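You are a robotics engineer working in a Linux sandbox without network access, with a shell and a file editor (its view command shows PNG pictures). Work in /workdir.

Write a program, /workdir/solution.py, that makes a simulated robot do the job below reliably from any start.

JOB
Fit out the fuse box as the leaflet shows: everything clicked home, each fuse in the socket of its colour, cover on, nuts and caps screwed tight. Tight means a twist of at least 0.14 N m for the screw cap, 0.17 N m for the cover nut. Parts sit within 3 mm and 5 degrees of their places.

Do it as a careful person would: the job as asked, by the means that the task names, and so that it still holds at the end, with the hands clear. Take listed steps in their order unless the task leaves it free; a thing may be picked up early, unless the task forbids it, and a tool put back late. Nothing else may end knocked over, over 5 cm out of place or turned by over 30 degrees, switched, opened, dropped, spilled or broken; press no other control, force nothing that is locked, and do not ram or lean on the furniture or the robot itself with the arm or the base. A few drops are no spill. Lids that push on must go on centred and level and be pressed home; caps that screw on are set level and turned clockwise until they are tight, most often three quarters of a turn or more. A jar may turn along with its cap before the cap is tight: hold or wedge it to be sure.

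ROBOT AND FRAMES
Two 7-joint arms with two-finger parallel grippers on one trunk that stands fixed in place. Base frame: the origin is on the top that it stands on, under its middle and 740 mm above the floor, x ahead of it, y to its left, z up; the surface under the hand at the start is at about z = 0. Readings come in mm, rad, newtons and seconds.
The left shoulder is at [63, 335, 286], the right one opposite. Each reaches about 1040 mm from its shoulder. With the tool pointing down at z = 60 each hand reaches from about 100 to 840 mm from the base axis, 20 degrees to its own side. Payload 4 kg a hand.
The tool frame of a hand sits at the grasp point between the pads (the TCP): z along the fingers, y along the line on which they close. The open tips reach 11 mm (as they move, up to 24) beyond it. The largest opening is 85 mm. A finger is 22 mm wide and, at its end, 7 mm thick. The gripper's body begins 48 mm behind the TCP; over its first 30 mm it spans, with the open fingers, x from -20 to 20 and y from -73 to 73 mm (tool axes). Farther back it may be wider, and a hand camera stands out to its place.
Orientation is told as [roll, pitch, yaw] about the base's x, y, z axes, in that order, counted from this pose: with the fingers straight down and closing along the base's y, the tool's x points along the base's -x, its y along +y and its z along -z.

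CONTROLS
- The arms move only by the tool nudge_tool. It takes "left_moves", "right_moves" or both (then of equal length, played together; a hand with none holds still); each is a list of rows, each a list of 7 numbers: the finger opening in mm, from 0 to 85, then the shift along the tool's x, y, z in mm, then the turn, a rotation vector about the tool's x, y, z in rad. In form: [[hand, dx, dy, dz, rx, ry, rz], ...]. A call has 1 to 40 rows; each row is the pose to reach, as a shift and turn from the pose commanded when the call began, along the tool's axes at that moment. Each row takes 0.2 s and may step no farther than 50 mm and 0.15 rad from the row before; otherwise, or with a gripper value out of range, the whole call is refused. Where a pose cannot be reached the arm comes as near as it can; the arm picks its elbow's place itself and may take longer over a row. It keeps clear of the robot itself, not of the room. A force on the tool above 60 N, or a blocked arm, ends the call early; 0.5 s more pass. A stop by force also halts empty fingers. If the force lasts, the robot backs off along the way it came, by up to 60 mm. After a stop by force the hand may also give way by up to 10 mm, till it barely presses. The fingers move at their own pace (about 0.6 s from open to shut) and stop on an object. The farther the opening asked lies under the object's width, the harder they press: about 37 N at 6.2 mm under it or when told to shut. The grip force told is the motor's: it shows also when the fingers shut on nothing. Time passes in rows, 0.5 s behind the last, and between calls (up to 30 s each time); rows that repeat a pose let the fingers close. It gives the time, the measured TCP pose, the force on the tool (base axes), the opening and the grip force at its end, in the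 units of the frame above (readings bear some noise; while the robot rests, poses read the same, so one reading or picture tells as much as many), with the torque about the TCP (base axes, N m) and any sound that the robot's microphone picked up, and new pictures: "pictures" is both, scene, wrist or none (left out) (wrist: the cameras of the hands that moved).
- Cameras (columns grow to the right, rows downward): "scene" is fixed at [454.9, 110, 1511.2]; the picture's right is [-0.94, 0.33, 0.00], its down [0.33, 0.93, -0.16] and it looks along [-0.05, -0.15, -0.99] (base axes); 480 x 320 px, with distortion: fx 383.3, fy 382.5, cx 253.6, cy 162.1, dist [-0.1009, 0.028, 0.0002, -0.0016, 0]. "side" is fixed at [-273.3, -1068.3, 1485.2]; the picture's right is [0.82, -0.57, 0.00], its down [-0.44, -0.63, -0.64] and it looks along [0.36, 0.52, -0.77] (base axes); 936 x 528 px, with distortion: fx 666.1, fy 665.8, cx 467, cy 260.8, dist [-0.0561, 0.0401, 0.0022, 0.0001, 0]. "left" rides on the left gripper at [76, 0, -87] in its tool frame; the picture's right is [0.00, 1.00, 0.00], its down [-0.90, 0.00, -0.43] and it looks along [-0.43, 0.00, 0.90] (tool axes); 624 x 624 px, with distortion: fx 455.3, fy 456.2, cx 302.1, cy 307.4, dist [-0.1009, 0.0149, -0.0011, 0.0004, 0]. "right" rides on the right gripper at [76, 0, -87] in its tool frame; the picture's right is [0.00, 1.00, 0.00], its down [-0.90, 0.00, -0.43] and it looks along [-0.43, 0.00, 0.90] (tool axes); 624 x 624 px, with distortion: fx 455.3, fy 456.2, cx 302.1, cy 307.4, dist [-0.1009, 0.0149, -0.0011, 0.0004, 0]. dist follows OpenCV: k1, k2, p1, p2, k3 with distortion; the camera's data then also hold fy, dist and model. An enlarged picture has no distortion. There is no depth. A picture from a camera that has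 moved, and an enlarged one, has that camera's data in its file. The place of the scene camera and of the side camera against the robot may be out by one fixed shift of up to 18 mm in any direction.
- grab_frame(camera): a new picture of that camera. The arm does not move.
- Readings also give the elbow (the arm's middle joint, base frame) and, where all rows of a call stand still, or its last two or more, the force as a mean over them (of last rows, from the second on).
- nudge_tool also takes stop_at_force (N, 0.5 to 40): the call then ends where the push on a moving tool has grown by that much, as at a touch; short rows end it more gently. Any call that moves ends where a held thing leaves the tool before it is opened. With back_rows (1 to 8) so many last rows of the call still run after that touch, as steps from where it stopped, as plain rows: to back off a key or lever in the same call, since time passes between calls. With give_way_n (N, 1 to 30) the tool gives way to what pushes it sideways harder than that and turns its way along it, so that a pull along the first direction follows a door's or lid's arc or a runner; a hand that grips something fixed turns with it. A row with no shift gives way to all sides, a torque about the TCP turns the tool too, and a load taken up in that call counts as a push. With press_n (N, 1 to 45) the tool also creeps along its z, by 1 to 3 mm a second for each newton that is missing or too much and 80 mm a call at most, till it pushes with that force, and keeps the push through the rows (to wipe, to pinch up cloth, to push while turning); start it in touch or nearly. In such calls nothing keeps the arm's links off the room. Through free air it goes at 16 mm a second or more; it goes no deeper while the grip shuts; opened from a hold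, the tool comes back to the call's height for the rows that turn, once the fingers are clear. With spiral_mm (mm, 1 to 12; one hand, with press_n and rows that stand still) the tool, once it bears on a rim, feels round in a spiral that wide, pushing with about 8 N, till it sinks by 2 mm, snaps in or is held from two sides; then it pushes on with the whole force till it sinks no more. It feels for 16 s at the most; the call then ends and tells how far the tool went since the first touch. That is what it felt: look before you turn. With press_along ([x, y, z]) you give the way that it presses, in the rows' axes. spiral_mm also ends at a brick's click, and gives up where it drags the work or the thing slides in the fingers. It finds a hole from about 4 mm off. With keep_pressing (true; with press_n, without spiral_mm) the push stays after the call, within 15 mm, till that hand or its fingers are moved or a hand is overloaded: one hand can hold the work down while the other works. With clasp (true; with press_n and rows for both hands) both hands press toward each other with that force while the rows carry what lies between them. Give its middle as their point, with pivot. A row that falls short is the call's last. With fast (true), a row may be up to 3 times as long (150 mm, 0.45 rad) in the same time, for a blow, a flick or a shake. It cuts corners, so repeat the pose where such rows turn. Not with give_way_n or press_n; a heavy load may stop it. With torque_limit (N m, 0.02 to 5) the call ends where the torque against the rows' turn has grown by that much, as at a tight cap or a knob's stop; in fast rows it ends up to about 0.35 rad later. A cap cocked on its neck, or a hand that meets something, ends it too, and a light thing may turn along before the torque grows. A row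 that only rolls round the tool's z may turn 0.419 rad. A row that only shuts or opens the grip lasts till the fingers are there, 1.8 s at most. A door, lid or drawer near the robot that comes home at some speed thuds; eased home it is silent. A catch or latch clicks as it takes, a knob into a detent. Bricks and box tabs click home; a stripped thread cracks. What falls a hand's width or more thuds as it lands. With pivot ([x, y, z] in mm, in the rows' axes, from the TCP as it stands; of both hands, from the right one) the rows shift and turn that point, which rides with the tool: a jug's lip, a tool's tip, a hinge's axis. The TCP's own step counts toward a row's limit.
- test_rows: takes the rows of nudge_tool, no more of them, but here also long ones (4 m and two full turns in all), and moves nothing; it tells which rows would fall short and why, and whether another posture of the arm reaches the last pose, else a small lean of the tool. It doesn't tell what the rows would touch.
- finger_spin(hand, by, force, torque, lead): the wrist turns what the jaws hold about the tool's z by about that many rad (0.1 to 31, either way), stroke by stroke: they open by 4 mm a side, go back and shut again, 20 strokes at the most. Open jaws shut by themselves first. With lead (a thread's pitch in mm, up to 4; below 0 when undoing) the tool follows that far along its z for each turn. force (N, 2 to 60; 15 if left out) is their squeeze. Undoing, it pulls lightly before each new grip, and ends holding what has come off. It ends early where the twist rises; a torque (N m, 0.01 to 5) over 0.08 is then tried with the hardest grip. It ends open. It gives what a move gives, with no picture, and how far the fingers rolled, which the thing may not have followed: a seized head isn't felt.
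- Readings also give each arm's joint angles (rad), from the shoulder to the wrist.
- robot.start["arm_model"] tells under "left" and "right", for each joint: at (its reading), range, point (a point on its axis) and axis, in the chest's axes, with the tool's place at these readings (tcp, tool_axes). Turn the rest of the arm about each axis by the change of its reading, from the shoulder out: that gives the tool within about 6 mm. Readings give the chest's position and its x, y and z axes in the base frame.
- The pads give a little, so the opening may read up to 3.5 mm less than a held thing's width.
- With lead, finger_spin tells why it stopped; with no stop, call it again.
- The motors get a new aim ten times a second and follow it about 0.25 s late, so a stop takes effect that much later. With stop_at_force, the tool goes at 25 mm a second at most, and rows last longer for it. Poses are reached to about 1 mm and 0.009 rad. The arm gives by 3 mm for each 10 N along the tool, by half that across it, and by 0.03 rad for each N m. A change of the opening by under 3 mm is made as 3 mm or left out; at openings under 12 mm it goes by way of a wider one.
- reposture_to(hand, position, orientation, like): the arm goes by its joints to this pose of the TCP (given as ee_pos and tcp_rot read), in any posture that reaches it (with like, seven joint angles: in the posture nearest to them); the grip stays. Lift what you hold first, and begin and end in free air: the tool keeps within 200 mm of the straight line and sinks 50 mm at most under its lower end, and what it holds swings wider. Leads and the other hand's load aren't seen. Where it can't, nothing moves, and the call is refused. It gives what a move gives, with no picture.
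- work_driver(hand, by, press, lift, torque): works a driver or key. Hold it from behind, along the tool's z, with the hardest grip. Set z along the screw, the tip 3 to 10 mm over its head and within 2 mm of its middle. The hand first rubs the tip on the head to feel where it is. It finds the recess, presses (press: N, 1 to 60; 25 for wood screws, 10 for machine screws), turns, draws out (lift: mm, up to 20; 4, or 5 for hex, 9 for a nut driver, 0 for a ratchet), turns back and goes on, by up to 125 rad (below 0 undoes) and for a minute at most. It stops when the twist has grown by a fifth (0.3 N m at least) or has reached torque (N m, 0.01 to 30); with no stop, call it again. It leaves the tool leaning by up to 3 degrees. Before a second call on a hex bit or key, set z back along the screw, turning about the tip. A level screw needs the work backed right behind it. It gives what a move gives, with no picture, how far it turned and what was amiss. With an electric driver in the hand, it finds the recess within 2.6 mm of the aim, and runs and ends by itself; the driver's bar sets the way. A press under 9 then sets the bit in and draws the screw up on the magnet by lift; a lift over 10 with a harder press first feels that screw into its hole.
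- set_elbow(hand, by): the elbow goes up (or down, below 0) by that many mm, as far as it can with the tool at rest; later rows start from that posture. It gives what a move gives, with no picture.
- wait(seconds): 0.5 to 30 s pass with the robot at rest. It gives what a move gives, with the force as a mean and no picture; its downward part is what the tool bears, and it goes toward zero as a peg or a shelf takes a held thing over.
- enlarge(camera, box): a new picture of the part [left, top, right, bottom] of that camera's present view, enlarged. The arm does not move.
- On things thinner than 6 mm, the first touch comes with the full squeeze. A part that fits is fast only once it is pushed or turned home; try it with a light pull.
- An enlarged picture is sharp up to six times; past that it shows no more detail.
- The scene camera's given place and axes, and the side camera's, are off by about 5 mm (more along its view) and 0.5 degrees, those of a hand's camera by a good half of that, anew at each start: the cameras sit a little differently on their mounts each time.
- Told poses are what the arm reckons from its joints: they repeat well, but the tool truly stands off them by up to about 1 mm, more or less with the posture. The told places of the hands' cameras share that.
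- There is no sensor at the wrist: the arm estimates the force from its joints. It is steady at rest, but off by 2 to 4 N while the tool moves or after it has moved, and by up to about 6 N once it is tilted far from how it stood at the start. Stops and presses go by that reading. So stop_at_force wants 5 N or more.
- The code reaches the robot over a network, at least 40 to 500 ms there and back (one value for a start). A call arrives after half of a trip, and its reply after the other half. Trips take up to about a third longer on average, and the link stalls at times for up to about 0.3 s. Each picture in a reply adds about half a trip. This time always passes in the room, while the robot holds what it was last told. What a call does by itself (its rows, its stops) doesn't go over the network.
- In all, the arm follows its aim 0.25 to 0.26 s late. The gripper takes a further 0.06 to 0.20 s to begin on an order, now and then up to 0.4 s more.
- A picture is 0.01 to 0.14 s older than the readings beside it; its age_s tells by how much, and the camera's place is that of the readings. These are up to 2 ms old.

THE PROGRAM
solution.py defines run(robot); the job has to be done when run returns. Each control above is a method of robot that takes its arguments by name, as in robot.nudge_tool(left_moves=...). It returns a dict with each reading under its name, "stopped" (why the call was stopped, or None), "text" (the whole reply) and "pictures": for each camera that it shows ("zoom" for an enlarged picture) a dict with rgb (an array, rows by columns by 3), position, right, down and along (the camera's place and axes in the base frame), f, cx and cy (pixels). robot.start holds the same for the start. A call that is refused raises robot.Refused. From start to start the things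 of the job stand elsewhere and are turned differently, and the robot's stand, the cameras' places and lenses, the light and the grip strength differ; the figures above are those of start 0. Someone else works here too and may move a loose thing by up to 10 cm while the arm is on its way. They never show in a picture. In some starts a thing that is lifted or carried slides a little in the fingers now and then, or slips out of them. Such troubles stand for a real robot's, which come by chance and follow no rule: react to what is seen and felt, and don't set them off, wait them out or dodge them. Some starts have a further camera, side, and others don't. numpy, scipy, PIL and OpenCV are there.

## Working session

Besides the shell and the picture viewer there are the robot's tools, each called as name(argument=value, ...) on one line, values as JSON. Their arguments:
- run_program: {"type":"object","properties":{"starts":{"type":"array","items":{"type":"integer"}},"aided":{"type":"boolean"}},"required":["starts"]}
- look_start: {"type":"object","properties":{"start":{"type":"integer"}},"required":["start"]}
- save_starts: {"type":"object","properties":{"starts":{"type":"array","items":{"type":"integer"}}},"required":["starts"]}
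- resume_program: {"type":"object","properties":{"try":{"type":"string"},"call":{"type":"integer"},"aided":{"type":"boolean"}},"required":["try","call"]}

Start 0 reads:
time_s: 0.0
left_ee_pos: [456.6, 57.1, 384.9]
left_tcp_rot: [0.0, 0.0, 0.0]
left_force: [0.0, 0.0, 0.0]
left_wrist_torque: [0.0, 0.0, 0.0]
left_opening: 85.2
left_finger_force: 0.0
left_joint angles: [0.485, 0.421, -0.199, 1.084, 0.08, 1.644, 2.48]
left_elbow: [213.2, 254.9, 671.2]
right_ee_pos: [427.8, -395.7, 337.4]
right_tcp_rot: [0.0, 0.0, 0.0]
right_force: [0.0, 0.0, 0.0]
right_wrist_torque: [0.0, 0.0, 0.0]
right_opening: 85.2
right_finger_force: 0.0
right_joint angles: [0.623, 0.202, 0.995, 1.618, -0.171, 1.415, -2.752]
right_elbow: [138.2, -284.0, 696.9]
chest position: [0.1, 0.1, 285.9]
chest axes: [[1.0, 0.0, 0.0], [0.0, 1.0, 0.0], [0.0, 0.0, 1.0]]
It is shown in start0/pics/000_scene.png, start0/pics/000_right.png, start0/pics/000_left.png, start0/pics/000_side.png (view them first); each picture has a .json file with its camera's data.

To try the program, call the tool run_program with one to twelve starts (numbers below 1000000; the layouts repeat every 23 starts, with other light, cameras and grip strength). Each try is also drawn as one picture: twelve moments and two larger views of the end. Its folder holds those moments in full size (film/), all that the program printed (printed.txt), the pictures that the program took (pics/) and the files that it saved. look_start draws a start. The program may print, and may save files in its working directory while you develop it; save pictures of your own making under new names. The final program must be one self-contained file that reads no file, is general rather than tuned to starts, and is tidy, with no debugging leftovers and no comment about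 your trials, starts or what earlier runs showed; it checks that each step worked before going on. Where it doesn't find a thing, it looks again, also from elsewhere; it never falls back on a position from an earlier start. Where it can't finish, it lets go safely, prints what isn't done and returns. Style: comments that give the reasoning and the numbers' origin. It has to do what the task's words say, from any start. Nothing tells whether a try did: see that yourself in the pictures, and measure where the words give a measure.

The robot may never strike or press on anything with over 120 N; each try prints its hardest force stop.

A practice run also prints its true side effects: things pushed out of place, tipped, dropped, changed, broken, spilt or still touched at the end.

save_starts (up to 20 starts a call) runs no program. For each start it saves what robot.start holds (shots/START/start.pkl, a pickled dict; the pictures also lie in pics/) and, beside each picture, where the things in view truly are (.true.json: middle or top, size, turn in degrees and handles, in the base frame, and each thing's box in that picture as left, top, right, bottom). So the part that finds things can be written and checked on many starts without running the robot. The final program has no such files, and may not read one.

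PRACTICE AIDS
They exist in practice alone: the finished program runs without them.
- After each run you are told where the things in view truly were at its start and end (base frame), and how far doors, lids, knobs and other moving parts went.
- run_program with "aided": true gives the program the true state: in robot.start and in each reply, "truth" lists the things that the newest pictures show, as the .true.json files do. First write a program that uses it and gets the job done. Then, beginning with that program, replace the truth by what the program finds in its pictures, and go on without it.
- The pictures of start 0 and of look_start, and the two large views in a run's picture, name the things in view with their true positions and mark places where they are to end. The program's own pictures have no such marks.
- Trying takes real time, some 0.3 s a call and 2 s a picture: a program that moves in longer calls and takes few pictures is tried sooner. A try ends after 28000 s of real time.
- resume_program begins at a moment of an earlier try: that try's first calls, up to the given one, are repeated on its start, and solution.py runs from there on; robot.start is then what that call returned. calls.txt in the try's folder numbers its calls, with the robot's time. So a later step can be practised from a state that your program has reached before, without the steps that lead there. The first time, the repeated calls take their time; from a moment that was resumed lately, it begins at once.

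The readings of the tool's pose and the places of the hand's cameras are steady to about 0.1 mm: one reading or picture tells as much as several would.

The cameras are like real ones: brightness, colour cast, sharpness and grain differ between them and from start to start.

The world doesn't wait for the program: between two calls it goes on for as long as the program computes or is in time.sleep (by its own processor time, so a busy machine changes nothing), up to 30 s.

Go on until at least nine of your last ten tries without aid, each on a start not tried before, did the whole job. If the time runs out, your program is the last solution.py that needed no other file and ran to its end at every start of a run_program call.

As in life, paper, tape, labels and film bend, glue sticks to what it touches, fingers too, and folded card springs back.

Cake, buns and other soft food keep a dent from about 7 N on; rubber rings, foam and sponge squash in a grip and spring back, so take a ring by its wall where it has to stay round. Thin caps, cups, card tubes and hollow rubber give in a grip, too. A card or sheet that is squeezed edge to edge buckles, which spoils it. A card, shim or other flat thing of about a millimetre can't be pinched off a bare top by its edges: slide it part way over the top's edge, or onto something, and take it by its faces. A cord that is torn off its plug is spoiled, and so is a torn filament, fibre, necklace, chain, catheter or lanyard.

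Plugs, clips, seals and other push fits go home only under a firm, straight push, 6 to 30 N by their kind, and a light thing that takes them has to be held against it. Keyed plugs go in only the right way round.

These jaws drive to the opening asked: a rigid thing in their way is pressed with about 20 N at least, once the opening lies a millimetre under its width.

```bash
cd /workdir; ls -laR . | head -50; nproc; free -g; python3 -c "import cv2, scipy, numpy; print(cv2.__version__, scipy.__version__, numpy.__version__)"; for f in start0/pics/*.json; do echo $f; cat $f; echo; done
```

```text
.:
total 16
drwxr-xr-x  4 agent agent 4096 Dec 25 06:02 .
drwxr-xr-x 22 root  root  4096 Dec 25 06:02 ..
drwxr-xr-x  2 agent agent 4096 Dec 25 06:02 pics
drwxr-xr-x  3 agent agent 4096 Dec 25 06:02 start0

./pics:
total 8
drwxr-xr-x 2 agent agent 4096 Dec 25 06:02 .
drwxr-xr-x 4 agent agent 4096 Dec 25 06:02 ..

./start0:
total 12
drwxr-xr-x 3 agent agent 4096 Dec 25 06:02 .
drwxr-xr-x 4 agent agent 4096 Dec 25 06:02 ..
drwxr-xr-x 2 agent agent 4096 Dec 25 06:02 pics

./start0/pics:
total 2016
drwxr-xr-x 2 agent agent   4096 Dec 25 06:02 .
drwxr-xr-x 3 agent agent   4096 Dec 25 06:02 ..
-rw-r--r-- 1 agent agent    272 Jan  1  1970 000_left.json
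-rw-r--r-- 1 agent agent 567340 Jan  1  1970 000_left.png
-rw-r--r-- 1 agent agent    274 Jan  1  1970 000_right.json
-rw-r--r-- 1 agent agent 585609 Jan  1  1970 000_right.png
-rw-r--r-- 1 agent agent    269 Jan  1  1970 000_scene.json
-rw-r--r-- 1 agent agent 238929 Jan  1  1970 000_scene.png
-rw-r--r-- 1 agent agent    277 Jan  1  1970 000_side.json
-rw-r--r-- 1 agent agent 640128 Jan  1  1970 000_side.png
2
               total        used        free      shared  buff/cache   available
Mem:               3           0           3           0           0           3
Swap:              0           0           0
4.12.0 1.16.1 2.3.5
start0/pics/000_left.json
{"position": [379.7, 57.6, 471.3], "right": [-0.0001, 1.0, -0.0026], "down": [0.9031, 0.0013, 0.4295], "along": [0.4295, -0.0023, -0.9031], "f": 455.3, "cx": 302.1, "cy": 307.4, "fy": 456.2, "dist": [-0.1009, 0.0149, -0.0011, 0.0004, 0], "model": "radial", "age_s": 0.027}
start0/pics/000_right.json
{"position": [350.8, -397.7, 423.8], "right": [-0.0003, 1.0, -0.0025], "down": [0.9031, 0.0014, 0.4295], "along": [0.4295, -0.0021, -0.9031], "f": 455.3, "cx": 302.1, "cy": 307.4, "fy": 456.2, "dist": [-0.1009, 0.0149, -0.0011, 0.0004, 0], "model": "radial", "age_s": 0.033}
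start0/pics/000_scene.json
{"position": [454.9, 110.0, 1511.2], "right": [-0.9425, 0.3343, 0.0], "down": [0.33, 0.9303, -0.16], "along": [-0.0535, -0.1508, -0.9871], "f": 383.3, "cx": 253.6, "cy": 162.1, "fy": 382.5, "dist": [-0.1009, 0.028, 0.0002, -0.0016, 0], "model": "radial", "age_s": 0.05}
start0/pics/000_side.json
{"position": [-273.3, -1068.3, 1485.2], "right": [0.8201, -0.5722, 0.0], "down": [-0.4418, -0.6332, -0.6355], "along": [0.3636, 0.5212, -0.7721], "f": 666.1, "cx": 467.0, "cy": 260.8, "fy": 665.8, "dist": [-0.0561, 0.0401, 0.0022, 0.0001, 0], "model": "radial", "age_s": 0.041}
```

View /workdir/start0/pics/000_scene.png

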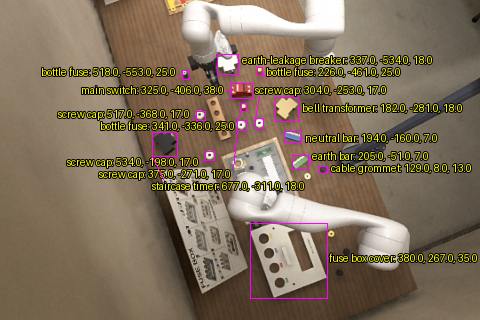

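View /workdir/start0/pics/000_right.png

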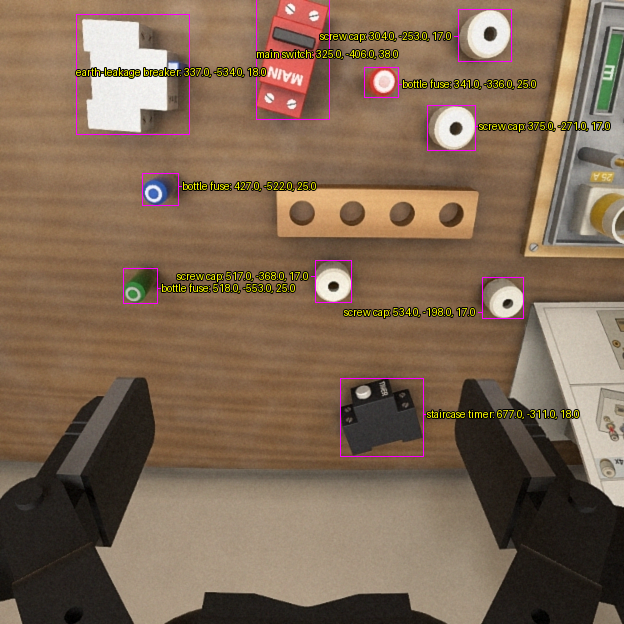

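View /workdir/start0/pics/000_left.png

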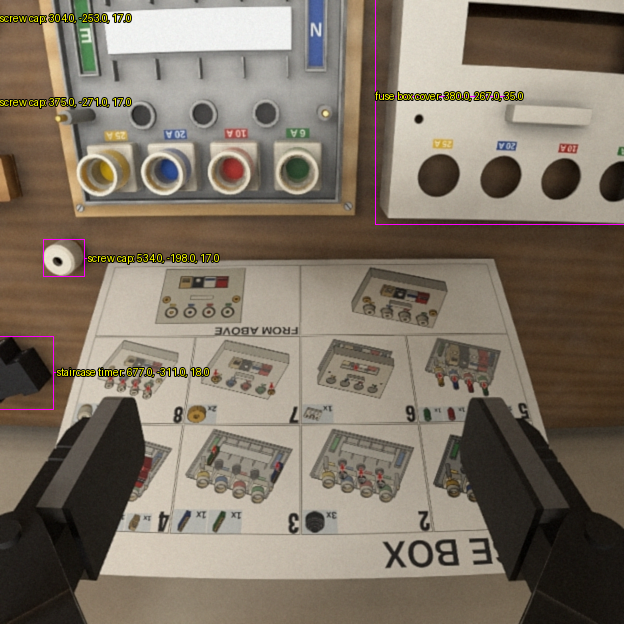

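View /workdir/start0/pics/000_side.png

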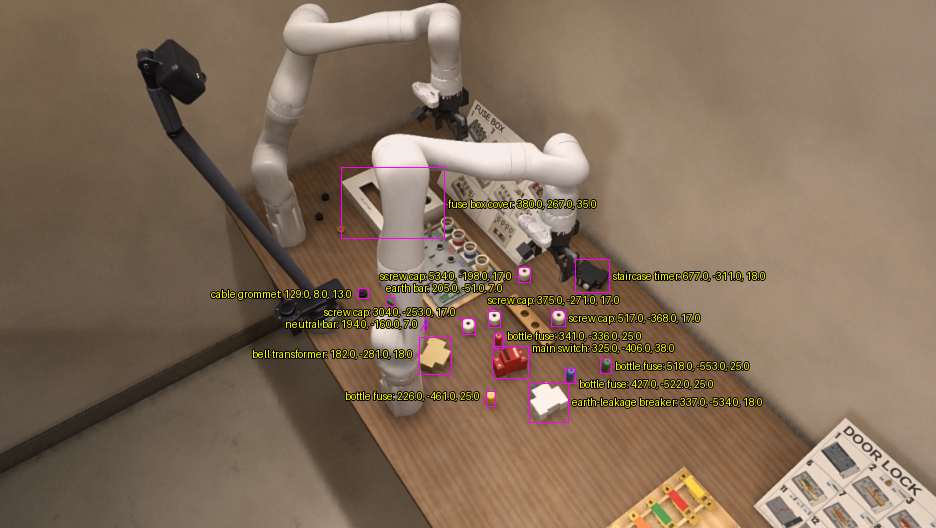

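save_starts(starts=[0,1,2,3,4,5,6,7,8,9,10,11])

```text
shots/0: start.pkl, pics/000_scene.true.json, pics/000_right.true.json, pics/000_left.true.json, pics/000_side.true.json
shots/1: start.pkl, pics/000_scene.true.json, pics/000_right.true.json, pics/000_left.true.json, pics/000_side.true.json
shots/2: start.pkl, pics/000_scene.true.json, pics/000_right.true.json, pics/000_left.true.json, pics/000_side.true.json
shots/3: start.pkl, pics/000_scene.true.json, pics/000_right.true.json, pics/000_left.true.json, pics/000_side.true.json
shots/4: start.pkl, pics/000_scene.true.json, pics/000_right.true.json, pics/000_left.true.json, pics/000_side.true.json
shots/5: start.pkl, pics/000_scene.true.json, pics/000_right.true.json, pics/000_left.true.json, pics/000_side.true.json
shots/6: start.pkl, pics/000_scene.true.json, pics/000_right.true.json, pics/000_left.true.json, pics/000_side.true.json
shots/7: start.pkl, pics/000_scene.true.json, pics/000_right.true.json, pics/000_left.true.json, pics/000_side.true.json
shots/8: start.pkl, pics/000_scene.true.json, pics/000_right.true.json, pics/000_left.true.json, pics/000_side.true.json
shots/9: start.pkl, pics/000_scene.true.json, pics/000_right.true.json, pics/000_left.true.json, pics/000_side.true.json
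shots/10: start.pkl, pics/000_scene.true.json, pics/000_right.true.json, pics/000_left.true.json, pics/000_side.true.json
shots/11: start.pkl, pics/000_scene.true.json, pics/000_right.true.json, pics/000_left.true.json, pics/000_side.true.json
```

```bash
cd /workdir; ls -R shots/0; cat shots/0/pics/*.true.json | head -c 9000; python3 -c "
import pickle
s=pickle.load(open('shots/0/start.pkl','rb'))
for k,v in s.items():
    if k=='pictures':
        for c,p in v.items(): print(c,{a:(b if a!='rgb' else b.shape) for a,b in p.items()})
    else: print(repr(k),v)
"
```

```text
shots/0:
pics
start.pkl

shots/0/pics:
000_left.json
000_left.png
000_left.true.json
000_right.json
000_right.png
000_right.true.json
000_scene.json
000_scene.png
000_scene.true.json
000_side.json
000_side.png
000_side.true.json
{"time_s": 0.0, "things": [{"name": "bottle fuse", "centre": [518.0, -553.0, 25.0], "size": [21.0, 21.0, 50.0], "yaw": -115.0, "tilt": 0, "foot_top_z": [0.0, 50.0]}, {"name": "bottle fuse", "centre": [341.0, -336.0, 25.0], "size": [21.0, 21.0, 50.0], "yaw": 7.0, "tilt": 0, "foot_top_z": [0.0, 50.0]}, {"name": "bottle fuse", "centre": [427.0, -522.0, 25.0], "size": [21.0, 21.0, 50.0], "yaw": 135.0, "tilt": 0, "foot_top_z": [0.0, 50.0]}, {"name": "bottle fuse", "centre": [226.0, -461.0, 25.0], "size": [21.0, 21.0, 50.0], "yaw": 143.0, "tilt": 0, "foot_top_z": [0.0, 50.0]}, {"name": "fuse box cover", "centre": [380.0, 267.0, 35.0], "size": [261.0, 211.0, 70.0], "yaw": -90.0, "tilt": 0, "foot_top_z": [0.0, 70.0], "box": [375, -35, 643, 224]}, {"name": "screw cap", "centre": [534.0, -198.0, 17.0], "size": [34.0, 34.0, 34.0], "yaw": 4.0, "tilt": 0, "foot_top_z": [0.0, 34.0], "box": [43, 239, 84, 276]}, {"name": "screw cap", "centre": [304.0, -253.0, 17.0], "size": [34.0, 34.0, 34.0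], "yaw": 141.0, "tilt": 0, "foot_top_z": [0.0, 34.0], "box": [-28, 1, -10, 39]}, {"name": "screw cap", "centre": [375.0, -271.0, 17.0], "size": [34.0, 34.0, 34.0], "yaw": 158.0, "tilt": 0, "foot_top_z": [0.0, 34.0], "box": [-34, 82, -12, 120]}, {"name": "screw cap", "centre": [517.0, -368.0, 17.0], "size": [34.0, 34.0, 34.0], "yaw": -155.0, "tilt": 0, "foot_top_z": [0.0, 34.0]}, {"name": "main switch", "centre": [325.0, -406.0, 38.0], "size": [36.0, 82.0, 76.0], "yaw": -105.0, "tilt": 0, "foot_top_z": [0.0, 76.0]}, {"name": "earth-leakage breaker", "centre": [337.0, -534.0, 18.0], "size": [36.0, 82.0, 76.0], "yaw": 85.0, "tilt": 90, "foot_top_z": [0.0, 36.0]}, {"name": "staircase timer", "centre": [677.0, -311.0, 18.0], "size": [36.0, 82.0, 73.0], "yaw": -161.0, "tilt": 90, "foot_top_z": [0.0, 36.0], "box": [-34, 336, 53, 409]}, {"name": "bell transformer", "centre": [182.0, -281.0, 18.0], "size": [36.0, 82.0, 67.0], "yaw": -60.0, "tilt": 90, "foot_top_z": [0.0, 36.0]}, {"name": "neutral bar", "centre": [194.0, -160.0, 7.0], "size": [14.0, 64.0, 27.0], "yaw": -126.0, "tilt": 90, "foot_top_z": [0.0, 14.0]}, {"name": "earth bar", "centre": [205.0, -51.0, 7.0], "size": [14.0, 64.0, 27.0], "yaw": -73.0, "tilt": 90, "foot_top_z": [0.0, 14.0]}, {"name": "cable grommet", "centre": [129.0, 8.0, 13.0], "size": [25.0, 25.0, 26.0], "yaw": -136.0, "tilt": 0, "foot_top_z": [0.0, 26.0]}]}{"time_s": 0.0, "things": [{"name": "bottle fuse", "centre": [518.0, -553.0, 25.0], "size": [21.0, 21.0, 50.0], "yaw": -115.0, "tilt": 0, "foot_top_z": [0.0, 50.0], "box": [123, 268, 157, 303]}, {"name": "bottle fuse", "centre": [341.0, -336.0, 25.0], "size": [21.0, 21.0, 50.0], "yaw": 7.0, "tilt": 0, "foot_top_z": [0.0, 50.0], "box": [364, 67, 398, 97]}, {"name": "bottle fuse", "centre": [427.0, -522.0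, 25.0], "size": [21.0, 21.0, 50.0], "yaw": 135.0, "tilt": 0, "foot_top_z": [0.0, 50.0], "box": [142, 173, 178, 205]}, {"name": "bottle fuse", "centre": [226.0, -461.0, 25.0], "size": [21.0, 21.0, 50.0], "yaw": 143.0, "tilt": 0, "foot_top_z": [0.0, 50.0]}, {"name": "fuse box cover", "centre": [380.0, 267.0, 35.0], "size": [261.0, 211.0, 70.0], "yaw": -90.0, "tilt": 0, "foot_top_z": [0.0, 70.0]}, {"name": "screw cap", "centre": [534.0, -198.0, 17.0], "size": [34.0, 34.0, 34.0], "yaw": 4.0, "tilt": 0, "foot_top_z": [0.0, 34.0], "box": [482, 277, 523, 318]}, {"name": "screw cap", "centre": [304.0, -253.0, 17.0], "size": [34.0, 34.0, 34.0], "yaw": 141.0, "tilt": 0, "foot_top_z": [0.0, 34.0], "box": [458, 9, 511, 61]}, {"name": "screw cap", "centre": [375.0, -271.0, 17.0], "size": [34.0, 34.0, 34.0], "yaw": 158.0, "tilt": 0, "foot_top_z": [0.0, 34.0], "box": [427, 105, 475, 150]}, {"name": "screw cap", "centre": [517.0, -368.0, 17.0], "size": [34.0, 34.0, 34.0], "yaw": -155.0, "tilt": 0, "foot_top_z": [0.0, 34.0], "box": [315, 260, 351, 302]}, {"name": "main switch", "centre": [325.0, -406.0, 38.0], "size": [36.0, 82.0, 76.0], "yaw": -105.0, "tilt": 0, "foot_top_z": [0.0, 76.0], "box": [256, -7, 329, 119]}, {"name": "earth-leakage breaker", "centre": [337.0, -534.0, 18.0], "size": [36.0, 82.0, 76.0], "yaw": 85.0, "tilt": 90, "foot_top_z": [0.0, 36.0], "box": [76, 14, 189, 134]}, {"name": "staircase timer", "centre": [677.0, -311.0, 18.0], "size": [36.0, 82.0, 73.0], "yaw": -161.0, "tilt": 90, "foot_top_z": [0.0, 36.0], "box": [340, 378, 423, 456]}, {"name": "bell transformer", "centre": [182.0, -281.0, 18.0], "size": [36.0, 82.0, 67.0], "yaw": -60.0, "tilt": 90, "foot_top_z": [0.0, 36.0]}, {"name": "neutral bar", "centre": [194.0, -160.0, 7.0], "size": [14.0, 64.0, 27.0], "yaw":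 -126.0, "tilt": 90, "foot_top_z": [0.0, 14.0]}, {"name": "earth bar", "centre": [205.0, -51.0, 7.0], "size": [14.0, 64.0, 27.0], "yaw": -73.0, "tilt": 90, "foot_top_z": [0.0, 14.0]}, {"name": "cable grommet", "centre": [129.0, 8.0, 13.0], "size": [25.0, 25.0, 26.0], "yaw": -136.0, "tilt": 0, "foot_top_z": [0.0, 26.0]}]}{"time_s": 0.0, "things": [{"name": "bottle fuse", "centre": [518.0, -553.0, 25.0], "size": [21.0, 21.0, 50.0], "yaw": -115.0, "tilt": 0, "foot_top_z": [0.0, 50.0], "box": [182, 70, 189, 79]}, {"name": "bottle fuse", "centre": [341.0, -336.0, 25.0], "size": [21.0, 21.0, 50.0], "yaw": 7.0, "tilt": 0, "foot_top_z": [0.0, 50.0], "box": [241, 103, 246, 111]}, {"name": "bottle fuse", "centre": [427.0, -522.0, 25.0], "size": [21.0, 21.0, 50.0], "yaw": 135.0, "tilt": 0, "foot_top_z": [0.0, 50.0]}, {"name": "bottle fuse", "centre": [226.0, -461.0, 25.0], "size": [21.0, 21.0, 50.0], "yaw": 143.0, "tilt": 0, "foot_top_z": [0.0, 50.0], "box": [257, 67, 262, 75]}, {"name": "fuse box cover", "centre": [380.0, 267.0, 35.0], "size": [261.0, 211.0, 70.0], "yaw": -90.0, "tilt": 0, "foot_top_z": [0.0, 70.0], "box": [250, 223, 327, 298]}, {"name": "screw cap", "centre": [534.0, -198.0, 17.0], "size": [34.0, 34.0, 34.0], "yaw": 4.0, "tilt": 0, "foot_top_z": [0.0, 34.0], "box": [205, 151, 214, 160]}, {"name": "screw cap", "centre": [304.0, -253.0, 17.0], "size": [34.0, 34.0, 34.0], "yaw": 141.0, "tilt": 0, "foot_top_z": [0.0, 34.0], "box": [255, 118, 263, 128]}, {"name": "screw cap", "centre": [375.0, -271.0, 17.0], "size": [34.0, 34.0, 34.0], "yaw": 158.0, "tilt": 0, "foot_top_z": [0.0, 34.0], "box": [237, 120, 246, 130]}, {"name": "screw cap", "centre": [517.0, -368.0, 17.0], "size": [34.0, 34.0, 34.0], "yaw": -155.0, "tilt": 0, "foot_top_z": [0.0, 34.0], "box": [196, 111,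 205, 120]}, {"name": "main switch", "centre": [325.0, -406.0, 38.0], "size": [36.0, 82.0, 76.0], "yaw": -105.0, "tilt": 0, "foot_top_z": [0.0, 76.0], "box": [230, 83, 252, 98]}, {"name": "earth-leakage breaker", "centre": [337.0, -534.0, 18.0], "size": [36.0, 82.0, 76.0], "yaw": 85.0, "tilt": 90, "foot_top_z": [0.0, 36.0], "box": [217, 54, 238, 74]}, {"name": "staircase timer", "centre": [677.0, -311.0, 18.0], "size": [36.0, 82.0, 73.0], "yaw": -161.0, "tilt": 90, "foot_top_z": [0.0, 36.0], "box": [152, 132, 177, 156]}, {"name": "bell transformer", "centre": [182.0, -281.0, 18.0], "size": [36.0, 82.0, 67.0], "yaw": -60.0, "tilt": 90, "foot_top_z": [0.0, 36.0], "box": [275, 97, 298, 121]}, {"name": "neutral bar", "centre": [194.0, -160.0, 7.0], "size": [14.0, 64.0, 27.0], "yaw": -126.0, "tilt": 90, "foot_top_z": [0.0, 14.0], "box": [284, 131, 301, 142]}, {"name": "earth bar", "centre": [205.0, -51.0, 7.0], "size": [14.0, 64.0, 27.0], "yaw": -73.0, "tilt": 90, "foot_top_z": [0.0, 14.0], "box": [292, 155, 308, 169]}, {"name": "cable grommet", "centre": [129.0, 8.0, 13.0], "size": [25.0, 25.0, 26.0], "yaw": -136.0, "tilt": 0, "foot_top_z": [0.0, 26.0], "box": [319, 166, 327, 173]}]}{"time_s": 0.0, "things": [{"name": "bottle fuse", "centre": [518.0, -553.0, 25.0], "size": [21.0, 21.0, 50.0], "yaw": -115.0, "tilt": 0, "foot_top_z": [0.0, 50.0], "box": [600, 358, 611, 373]}, {"name": "bottle fuse", "centre": [341.0, -336.0, 25.0], "size": [21.0, 21.0, 50.0], "yaw": 7.0, "tilt": 0, "foot_top_z": [0.0, 50.0], "box": [494, 333, 503, 348]}, {"name": "bottle fuse", "centre": [427.0, -522.0, 25.0], "size": [21.0, 21.0, 50.0], "yaw": 135.0, "tilt": 0, "foot_top_z": [0.0, 50.0], "box": [565, 368, 575, 383]}, {"name": "bottle fuse", "centre": [226.0, -461.0, 25.0], "size": [21.0, 21.0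, 50.0], "yaw": 143.0, "tilt": 0, "foot_top_z": [0.0, 50.0], "box": [486, 391, 495, 406]}, {"name": "fuse box cover", "centre": [380.0, 267.0, 35.0], "size": [261.0, 211.0, 70.0], "yaw": -90.0, "tilt": 0, "foot_top_z": [0.0, 70.0], "box": [341, 167, 444, 238]}, {"name": "screw cap", "centre": [534.0, -198.0, 17.0], "size": [34.0, 34.0, 34.0], "yaw": 4.0, "tilt": 0, "foot_top_z": [0.0, 34.0], "box": [518, 267, 530, 282]}, {"name": "screw cap", "centre": [304.0, -253.0, 17.0], "size": [34.0, 34.0, 34.0], "yaw": 141.0, "tilt": 0, "foot_top_z": [0.0, 34.0], "box": [462, 318, 475, 334]}, {"name": "screw cap", "centre": [375.0, -271.0, 17.0], "size": [34.0, 34.0, 34.0], "yaw": 158.0, "tilt": 0, "foot_top_z": [0.0, 34.0], "box": [488, 311, 500, 327]}, {"name": "screw cap", "centre": [517.0, -368.0'stopped' None
'text' time_s: 0.0
left_ee_pos: [456.6, 57.1, 384.9]
left_tcp_rot: [0.0, 0.0, 0.0]
left_force: [0.0, 0.0, 0.0]
left_wrist_torque: [0.0, 0.0, 0.0]
left_opening: 85.2
left_finger_force: 0.0
left_joint angles: [0.485, 0.421, -0.199, 1.084, 0.08, 1.644, 2.48]
left_elbow: [213.2, 254.9, 671.2]
right_ee_pos: [427.8, -395.7, 337.4]
right_tcp_rot: [0.0, 0.0, 0.0]
right_force: [0.0, 0.0, 0.0]
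right_wrist_torque: [0.0, 0.0, 0.0]
right_opening: 85.2
right_finger_force: 0.0
right_joint angles: [0.623, 0.202, 0.995, 1.618, -0.171, 1.415, -2.752]
right_elbow: [138.2, -284.0, 696.9]
chest position: [0.1, 0.1, 285.9]
chest axes: [[1.0, 0.0, 0.0], [0.0, 1.0, 0.0], [0.0, 0.0, 1.0]]
'time_s' 0.0
'left_ee_pos' [456.6, 57.1, 384.9]
'left_tcp_rot' [0.0, 0.0, 0.0]
'left_force' [0.0, 0.0, 0.0]
'left_wrist_torque' [0.0, 0.0, 0.0]
'left_opening' 85.2
'left_finger_force' 0.0
'left_joint angles' [0.485, 0.421, -0.199, 1.084, 0.08, 1.644, 2.48]
'left_elbow' [213.2, 254.9, 671.2]
'right_ee_pos' [427.8, -395.7, 337.4]
'right_tcp_rot' [0.0, 0.0, 0.0]
'right_force' [0.0, 0.0, 0.0]
'right_wrist_torque' [0.0, 0.0, 0.0]
'right_opening' 85.2
'right_finger_force' 0.0
'right_joint angles' [0.623, 0.202, 0.995, 1.618, -0.171, 1.415, -2.752]
'right_elbow' [138.2, -284.0, 696.9]
'chest position' [0.1, 0.1, 285.9]
'chest axes' [[1.0, 0.0, 0.0], [0.0, 1.0, 0.0], [0.0, 0.0, 1.0]]
scene {'position': array([ 454.9,  110. , 1511.2]), 'right': array([-0.9425,  0.3343,  0.    ]), 'down': array([ 0.33  ,  0.9303, -0.16  ]), 'along': array([-0.0535, -0.1508, -0.9871]), 'f': 383.3, 'cx': 253.6, 'cy': 162.1, 'fy': 382.5, 'dist': array([-0.1009,  0.028 ,  0.0002, -0.0016,  0.    ]), 'model': 'radial', 'age_s': 0.05, 'rgb': (320, 480, 3)}
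right {'position': array([ 350.8, -397.7,  423.8]), 'right': array([-3.0e-04,  1.0e+00, -2.5e-03]), 'down': array([0.9031, 0.0014, 0.4295]), 'along': array([ 0.4295, -0.0021, -0.9031]), 'f': 455.3, 'cx': 302.1, 'cy': 307.4, 'fy': 456.2, 'dist': array([-0.1009,  0.0149, -0.0011,  0.0004,  0.    ]), 'model': 'radial', 'age_s': 0.033, 'rgb': (624, 624, 3)}
left {'position': array([379.7,  57.6, 471.3]), 'right': array([-1.0e-04,  1.0e+00, -2.6e-03]), 'down': array([0.9031, 0.0013, 0.4295]), 'along': array([ 0.4295, -0.0023, -0.9031]), 'f': 455.3, 'cx': 302.1, 'cy': 307.4, 'fy': 456.2, 'dist': array([-0.1009,  0.0149, -0.0011,  0.0004,  0.    ]), 'model': 'radial', 'age_s': 0.027, 'rgb': (624, 624, 3)}
side {'position': array([ -273.3, -1068.3,  1485.2]), 'right': array([ 0.8201, -0.5722,  0.    ]), 'down': array([-0.4418, -0.6332, -0.6355]), 'along': array([ 0.3636,  0.5212, -0.7721]), 'f': 666.1, 'cx': 467.0, 'cy': 260.8, 'fy': 665.8, 'dist': array([-0.0561,  0.0401,  0.0022,  0.0001,  0.    ]), 'model': 'radial', 'age_s': 0.041, 'rgb': (528, 936, 3)}
'arm_model' {'left': {'at': [0.48555, 0.41993, -0.19949, 1.08367, 0.08081, 1.6441, 2.47941], 'range': [[-3.05433, 3.05433], [-2.19911, 2.19911], [-3.05433, 3.05433], [0.03491, 2.53073], [-3.05433, 3.05433], [-2.04204, 2.04204], [-3.05433, 3.05433]], 'point': [[60.0, 330.0, -128.3], [62.5, 334.8, 0.0], [141.3, 300.4, 192.1], [213.3, 255.3, 384.8], [373.3, 122.6, 400.7], [456.5, 57.5, 408.6], [456.5, 57.2, 241.2]], 'axis': [[0.0, 0.0, -1.0], [0.4668, 0.8844, 0.0], [0.3606, -0.1903, 0.9131], [0.6175, 0.7824, -0.0808], [0.7865, -0.6131, 0.0742], [0.6148, 0.7887, -0.0003], [0.0006, -0.0008, -1.0]], 'slides': [False, False, False, False, False, False, False], 'tcp': [456.6, 57.1, 99.1], 'tool_axes': [[-1.0, 0.0, -0.0006], [0.0, 1.0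, -0.0008], [0.0006, -0.0008, -1.0]]}, 'right': {'at': [0.62378, 0.20298, 0.99519, 1.61705, -0.17174, 1.41476, -2.75238], 'range': [[-3.05433, 3.05433], [-2.19911, 2.19911], [-3.05433, 3.05433], [0.03491, 2.53073], [-3.05433, 3.05433], [-2.04204, 2.04204], [-3.05433, 3.05433]], 'point': [[60.0, -330.0, -128.3], [63.1, -334.4, 0.0], [101.3, -314.8, 206.1], [137.9, -284.1, 411.1], [330.7, -356.3, 377.7], [427.6, -395.8, 361.3], [427.7, -395.7, 193.9]], 'axis': [[0.0, 0.0, 1.0], [-0.5841, 0.8117, 0.0], [-0.1636, -0.1177, -0.9795], [0.3488, 0.9218, -0.169], [-0.9142, 0.3744, 0.1549], [0.3789, 0.9254, -0.0002], [-0.0004, 0.0004, 1.0]], 'slides': [False, False, False, False, False, False, False], 'tcp': [427.8, -395.7, 51.8], 'tool_axes': [[-1.0, -0.0006, -0.0004], [-0.0006, 1.0, -0.0004], [0.0004, -0.0004, -1.0]]}}
```

save_starts(starts=[12,13,14,15,16,17,18,19,20,21,22])

```text
shots/12: start.pkl, pics/000_scene.true.json, pics/000_right.true.json, pics/000_left.true.json, pics/000_side.true.json
shots/13: start.pkl, pics/000_scene.true.json, pics/000_right.true.json, pics/000_left.true.json, pics/000_side.true.json
shots/14: start.pkl, pics/000_scene.true.json, pics/000_right.true.json, pics/000_left.true.json, pics/000_side.true.json
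shots/15: start.pkl, pics/000_scene.true.json, pics/000_right.true.json, pics/000_left.true.json, pics/000_side.true.json
shots/16: start.pkl, pics/000_scene.true.json, pics/000_right.true.json, pics/000_left.true.json, pics/000_side.true.json
shots/17: start.pkl, pics/000_scene.true.json, pics/000_right.true.json, pics/000_left.true.json, pics/000_side.true.json
shots/18: start.pkl, pics/000_scene.true.json, pics/000_right.true.json, pics/000_left.true.json, pics/000_side.true.json
shots/19: start.pkl, pics/000_scene.true.json, pics/000_right.true.json, pics/000_left.true.json, pics/000_side.true.json
shots/20: start.pkl, pics/000_scene.true.json, pics/000_right.true.json, pics/000_left.true.json, pics/000_side.true.json
shots/21: start.pkl, pics/000_scene.true.json, pics/000_right.true.json, pics/000_left.true.json, pics/000_side.true.json
shots/22: start.pkl, pics/000_scene.true.json, pics/000_right.true.json, pics/000_left.true.json, pics/000_side.true.json
```

```bash
cd /workdir; mkdir -p tmp; cat > tmp/ov.py <<'E'
import pickle, json, glob, numpy as np, cv2
for i in range(23):
    s=pickle.load(open(f'shots/{i}/start.pkl','rb'))
    print('START',i,s['left_ee_pos'],s['left_tcp_rot'],s['right_ee_pos'],s['right_tcp_rot'],s['chest position'],list(s['pictures']), s['pictures']['scene']['position'], s['pictures']['scene']['rgb'].shape, s['pictures']['left']['rgb'].shape, s['pictures']['left']['f'])
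for i in range(23):
    t=json.load(open(f'shots/{i}/pics/000_scene.true.json'))
    print('START',i,len(t['things']))
    if i<4:
      for th in t['things']:
        print('   ',th['name'],th['centre'],th['size'],th['yaw'],th['tilt'], {k:v for k,v in th.items() if k not in('name','centre','size','yaw','tilt','box','foot_top_z')})
ims=[]
for i in range(24):
    s=pickle.load(open(f'shots/{i%23}/start.pkl','rb'))
    im=cv2.resize(s['pictures']['scene']['rgb'],(480,320))[:,:,::-1].copy()
    cv2.putText(im,str(i),(5,20),0,0.7,(0,255,255),2)
    ims.append(im)
for k in range(2):
    cv2.imwrite(f'tmp/scenes{k}.png',np.vstack([np.hstack(ims[k*12+r*4:k*12+r*4+4]) for r in range(3)]))
E
python3 tmp/ov.py
```

```text
START 0 [456.6, 57.1, 384.9] [0.0, 0.0, 0.0] [427.8, -395.7, 337.4] [0.0, 0.0, 0.0] [0.1, 0.1, 285.9] ['scene', 'right', 'left', 'side'] [ 454.9  110.  1511.2] (320, 480, 3) (624, 624, 3) 455.3
START 1 [403.3, 221.3, 334.4] [0.0, -0.002, 0.0] [493.6, -229.6, 310.5] [0.0, -0.004, -0.004] [-0.1, 0.0, 285.6] ['scene', 'right', 'left', 'side'] [ -67.    -7.6 1211.4] (320, 480, 3) (624, 624, 3) 455.3
START 2 [444.0, 313.5, 370.6] [0.0, -0.002, 0.0] [431.6, -158.5, 312.4] [0.0, 0.0, 0.0] [0.1, -0.2, 285.7] ['scene', 'right', 'left', 'side'] [  22.3  140.7 1111.6] (320, 480, 3) (624, 624, 3) 455.3
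START 3 [499.6, 213.3, 281.0] [0.0, -0.002, 0.0] [505.4, -200.1, 279.0] [0.0, -0.002, 0.0] [-0.2, 0.1, 285.9] ['scene', 'right', 'left', 'side'] [  33.3   74.9 1262.2] (320, 480, 3) (624, 624, 3) 455.3
START 4 [417.1, 193.5, 324.1] [0.0, 0.0, 0.0] [367.9, -81.0, 333.5] [0.0, 0.0, -0.002] [0.1, 0.1, 285.7] ['scene', 'right', 'left', 'side'] [ 668.2  201.5 1131.6] (320, 480, 3) (624, 624, 3) 455.3
START 5 [429.7, 452.7, 313.3] [0.0, 0.0, 0.0] [375.8, 14.7, 341.9] [0.0, 0.0, 0.0] [0.1, -0.0, 285.9] ['scene', 'right', 'left', 'side'] [  33.5  200.  1173. ] (320, 480, 3) (624, 624, 3) 455.3
START 6 [498.0, 476.4, 289.9] [0.0, 0.0, 0.0] [375.7, -20.2, 291.8] [0.0, 0.0, 0.0] [0.1, -0.1, 285.8] ['scene', 'right', 'left', 'side'] [ 591.8  -86.3 1181.9] (320, 480, 3) (624, 624, 3) 455.3
START 7 [457.3, 47.0, 385.1] [0.0, 0.0, 0.002] [439.1, -321.2, 333.7] [0.003, -0.002, -0.004] [-0.1, 0.1, 285.8] ['scene', 'right', 'left', 'side'] [ 117.   -65.  1147.7] (320, 480, 3) (624, 624, 3) 455.3
START 8 [429.4, 165.2, 314.3] [0.0, 0.0, 0.0] [434.0, -151.9, 294.6] [0.0, 0.0, 0.0] [0.0, 0.1, 285.8] ['scene', 'right', 'left', 'side'] [ 581.1 -196.7 1511.8] (320, 480, 3) (624, 624, 3) 455.3
START 9 [458.8, -29.5, 384.9] [0.0, 0.0, 0.0] [388.3, -595.3, 303.4] [0.0, 0.0, 0.002] [-0.0, -0.0, 285.8] ['scene', 'right', 'left', 'side'] [ 497.  -173.8 1272. ] (320, 480, 3) (624, 624, 3) 455.3
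START 10 [480.0, 255.1, 299.5] [0.0, 0.0, 0.0] [451.6, -86.7, 316.3] [0.0, 0.0, 0.0] [-0.0, 0.0, 285.7] ['scene', 'right', 'left', 'side'] [ -10.9   30.2 1216.4] (320, 480, 3) (624, 624, 3) 455.3
START 11 [452.2, -83.6, 311.8] [0.002, 0.0, -0.002] [457.1, -559.9, 294.2] [0.0, -0.002, -0.002] [-0.0, -0.2, 285.9] ['scene', 'right', 'left', 'side'] [ 253.8 -372.2 1530.2] (320, 480, 3) (624, 624, 3) 455.3
START 12 [439.5, 135.4, 345.3] [0.0, 0.0, -0.002] [402.7, -220.7, 369.8] [0.002, 0.0, 0.003] [0.0, -0.3, 285.9] ['scene', 'right', 'left', 'side'] [ 206.5   72.2 1209.8] (320, 480, 3) (624, 624, 3) 455.3
START 13 [355.1, 125.3, 371.4] [0.0, 0.0, 0.0] [425.6, -174.8, 355.2] [0.0, -0.002, 0.0] [0.0, 0.2, 286.1] ['scene', 'right', 'left', 'side'] [ 386.9  -57.1 1540.9] (320, 480, 3) (624, 624, 3) 455.3
START 14 [459.1, -19.5, 379.3] [0.0, 0.0, 0.0] [411.9, -441.6, 302.8] [0.0, 0.0, 0.0] [-0.1, -0.1, 285.7] ['scene', 'right', 'left', 'side'] [  46.1  240.8 1504.1] (320, 480, 3) (624, 624, 3) 455.3
START 15 [441.2, 442.6, 356.6] [0.0, 0.0, 0.002] [372.2, -54.1, 302.4] [0.0, 0.0, 0.0] [0.2, 0.1, 285.8] ['scene', 'right', 'left', 'side'] [-191.8  232.7 1517.7] (320, 480, 3) (624, 624, 3) 455.3
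START 16 [432.8, 453.8, 343.0] [0.0, 0.0, 0.0] [451.7, 85.1, 306.8] [0.002, 0.0, -0.007] [0.1, 0.0, 285.9] ['scene', 'right', 'left', 'side'] [-295.   469.3 1493.5] (320, 480, 3) (624, 624, 3) 455.3
START 17 [437.1, 449.7, 315.4] [0.0, 0.0, 0.0] [375.7, -20.8, 297.1] [0.0, 0.0, 0.0] [0.0, 0.0, 285.8] ['scene', 'right', 'left', 'side'] [-128.8  167.8 1205.7] (320, 480, 3) (624, 624, 3) 455.3
START 18 [350.4, 298.2, 367.8] [0.0, 0.002, 0.0] [376.0, -12.4, 314.6] [0.0, 0.0, 0.0] [0.1, 0.1, 285.9] ['scene', 'right', 'left', 'side'] [-110.4  479.1 1489.3] (320, 480, 3) (624, 624, 3) 455.3
START 19 [435.7, 145.9, 294.3] [0.002, 0.002, -0.002] [484.0, -247.4, 306.2] [0.0, -0.002, 0.0] [-0.1, 0.0, 285.8] ['scene', 'right', 'left', 'side'] [ -44.3   20.2 1141.5] (320, 480, 3) (624, 624, 3) 455.3
START 20 [458.1, -28.9, 384.8] [0.002, 0.002, -0.002] [409.6, -562.7, 371.2] [0.0, 0.0, 0.0] [0.1, 0.0, 285.8] ['scene', 'right', 'left', 'side'] [ -85.9 -568.2 1512.8] (320, 480, 3) (624, 624, 3) 455.3
START 21 [362.1, 101.9, 347.0] [0.0, 0.0, 0.0] [490.2, -234.1, 281.0] [0.0, 0.0, 0.002] [-0.0, 0.1, 285.8] ['scene', 'right', 'left', 'side'] [ -50.5   61.9 1124.3] (320, 480, 3) (624, 624, 3) 455.3
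START 22 [436.3, 324.1, 371.2] [0.0, 0.0, 0.002] [376.2, 5.3, 318.5] [-0.002, 0.0, -0.002] [-0.1, -0.0, 285.7] ['scene', 'right', 'left', 'side'] [ -39.3  402.5 1215.1] (320, 480, 3) (624, 624, 3) 455.3
START 0 16
    bottle fuse [518.0, -553.0, 25.0] [21.0, 21.0, 50.0] -115.0 0 {}
    bottle fuse [341.0, -336.0, 25.0] [21.0, 21.0, 50.0] 7.0 0 {}
    bottle fuse [427.0, -522.0, 25.0] [21.0, 21.0, 50.0] 135.0 0 {}
    bottle fuse [226.0, -461.0, 25.0] [21.0, 21.0, 50.0] 143.0 0 {}
    fuse box cover [380.0, 267.0, 35.0] [261.0, 211.0, 70.0] -90.0 0 {}
    screw cap [534.0, -198.0, 17.0] [34.0, 34.0, 34.0] 4.0 0 {}
    screw cap [304.0, -253.0, 17.0] [34.0, 34.0, 34.0] 141.0 0 {}
    screw cap [375.0, -271.0, 17.0] [34.0, 34.0, 34.0] 158.0 0 {}
    screw cap [517.0, -368.0, 17.0] [34.0, 34.0, 34.0] -155.0 0 {}
    main switch [325.0, -406.0, 38.0] [36.0, 82.0, 76.0] -105.0 0 {}
    earth-leakage breaker [337.0, -534.0, 18.0] [36.0, 82.0, 76.0] 85.0 90 {}
    staircase timer [677.0, -311.0, 18.0] [36.0, 82.0, 73.0] -161.0 90 {}
    bell transformer [182.0, -281.0, 18.0] [36.0, 82.0, 67.0] -60.0 90 {}
    neutral bar [194.0, -160.0, 7.0] [14.0, 64.0, 27.0] -126.0 90 {}
    earth bar [205.0, -51.0, 7.0] [14.0, 64.0, 27.0] -73.0 90 {}
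    cable grommet [129.0, 8.0, 13.0] [25.0, 25.0, 26.0] -136.0 0 {}
START 1 16
    bottle fuse [477.0, -1.0, 25.0] [21.0, 21.0, 50.0] -14.0 0 {}
    bottle fuse [552.0, -402.0, 25.0] [21.0, 21.0, 50.0] 10.0 0 {}
    bottle fuse [270.0, -346.0, 25.0] [21.0, 21.0, 50.0] -57.0 0 {}
    bottle fuse [234.0, -238.0, 25.0] [21.0, 21.0, 50.0] 129.0 0 {}
    fuse box cover [334.0, 345.0, 35.0] [261.0, 211.0, 70.0] -98.0 0 {}
    screw cap [470.0, -251.0, 17.0] [34.0, 34.0, 34.0] -18.0 0 {}
    screw cap [543.0, -245.0, 17.0] [34.0, 34.0, 34.0] -65.0 0 {}
    screw cap [291.0, -255.0, 17.0] [34.0, 34.0, 34.0] 175.0 0 {}
    screw cap [618.0, -273.0, 17.0] [34.0, 34.0, 34.0] 108.0 0 {}
    main switch [162.0, -415.0, 18.0] [36.0, 82.0, 76.0] -24.0 90 {}
    earth-leakage breaker [118.0, -64.0, 18.0] [36.0, 82.0, 76.0] 179.0 90 {}
    staircase timer [473.0, -492.0, 18.0] [36.0, 82.0, 73.0] -67.0 90 {}
    bell transformer [47.0, -171.0, 18.0] [36.0, 82.0, 67.0] 97.0 90 {}
    neutral bar [480.0, -383.0, 7.0] [14.0, 64.0, 27.0] -71.0 90 {}
    earth bar [149.0, -202.0, 7.0] [14.0, 64.0, 27.0] 177.0 90 {}
    cable grommet [73.0, 250.0, 13.0] [25.0, 25.0, 26.0] 44.0 0 {}
START 2 16
    bottle fuse [504.0, -26.0, 25.0] [21.0, 21.0, 50.0] -26.0 0 {}
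    bottle fuse [148.0, -168.0, 25.0] [21.0, 21.0, 50.0] -166.0 0 {}
    bottle fuse [489.0, -400.0, 25.0] [21.0, 21.0, 50.0] -65.0 0 {}
    bottle fuse [676.0, -199.0, 25.0] [21.0, 21.0, 50.0] 155.0 0 {}
    fuse box cover [397.0, 393.0, 35.0] [261.0, 211.0, 70.0] -90.0 0 {}
    screw cap [266.0, -241.0, 17.0] [34.0, 34.0, 34.0] -90.0 0 {}
    screw cap [419.0, -396.0, 17.0] [34.0, 34.0, 34.0] 107.0 0 {}
    screw cap [347.0, -191.0, 17.0] [34.0, 34.0, 34.0] 153.0 0 {}
    screw cap [373.0, -299.0, 17.0] [34.0, 34.0, 34.0] 15.0 0 {}
    main switch [289.0, -464.0, 18.0] [36.0, 82.0, 76.0] -82.0 90 {}
    earth-leakage breaker [59.0, -114.0, 18.0] [36.0, 82.0, 76.0] -36.0 90 {}
    staircase timer [273.0, -337.0, 18.0] [36.0, 82.0, 73.0] 7.0 90 {}
    bell transformer [262.0, -138.0, 18.0] [36.0, 82.0, 67.0] 1.0 90 {}
    neutral bar [542.0, -236.0, 7.0] [14.0, 64.0, 27.0] -166.0 90 {}
    earth bar [149.0, 25.0, 7.0] [14.0, 64.0, 27.0] -42.0 90 {}
    cable grommet [131.0, 395.0, 13.0] [25.0, 25.0, 26.0] -103.0 0 {}
START 3 16
    bottle fuse [629.0, -226.0, 25.0] [21.0, 21.0, 50.0] -33.0 0 {}
    bottle fuse [533.0, -223.0, 25.0] [21.0, 21.0, 50.0] 78.0 0 {}
    bottle fuse [279.0, -244.0, 25.0] [21.0, 21.0, 50.0] -42.0 0 {}
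    bottle fuse [215.0, -10.0, 25.0] [21.0, 21.0, 50.0] -14.0 0 {}
    fuse box cover [462.0, 406.0, 35.0] [261.0, 211.0, 70.0] -178.0 0 {}
    screw cap [386.0, -127.0, 17.0] [34.0, 34.0, 34.0] 94.0 0 {}
    screw cap [364.0, -201.0, 17.0] [34.0, 34.0, 34.0] 12.0 0 {}
    screw cap [280.0, -441.0, 17.0] [34.0, 34.0, 34.0] 32.0 0 {}
    screw cap [610.0, -430.0, 17.0] [34.0, 34.0, 34.0] -76.0 0 {}
    main switch [181.0, -260.0, 18.0] [36.0, 82.0, 76.0] -129.0 90 {}
    earth-leakage breaker [303.0, -135.0, 38.0] [36.0, 82.0, 76.0] -73.0 0 {}
    staircase timer [365.0, -321.0, 18.0] [36.0, 82.0, 73.0] -95.0 90 {}
    bell transformer [99.0, -137.0, 18.0] [36.0, 82.0, 67.0] -19.0 90 {}
    neutral bar [426.0, -428.0, 7.0] [14.0, 64.0, 27.0] -137.0 90 {}
    earth bar [528.0, -305.0, 7.0] [14.0, 64.0, 27.0] 163.0 90 {}
    cable grommet [267.0, 245.0, 13.0] [25.0, 25.0, 26.0] -110.0 0 {}
START 4 16
START 5 16
START 6 16
START 7 16
START 8 16
START 9 16
START 10 16
START 11 16
START 12 16
START 13 16
START 14 16
START 15 16
START 16 16
START 17 16
START 18 16
START 19 16
START 20 16
START 21 16
START 22 16
```

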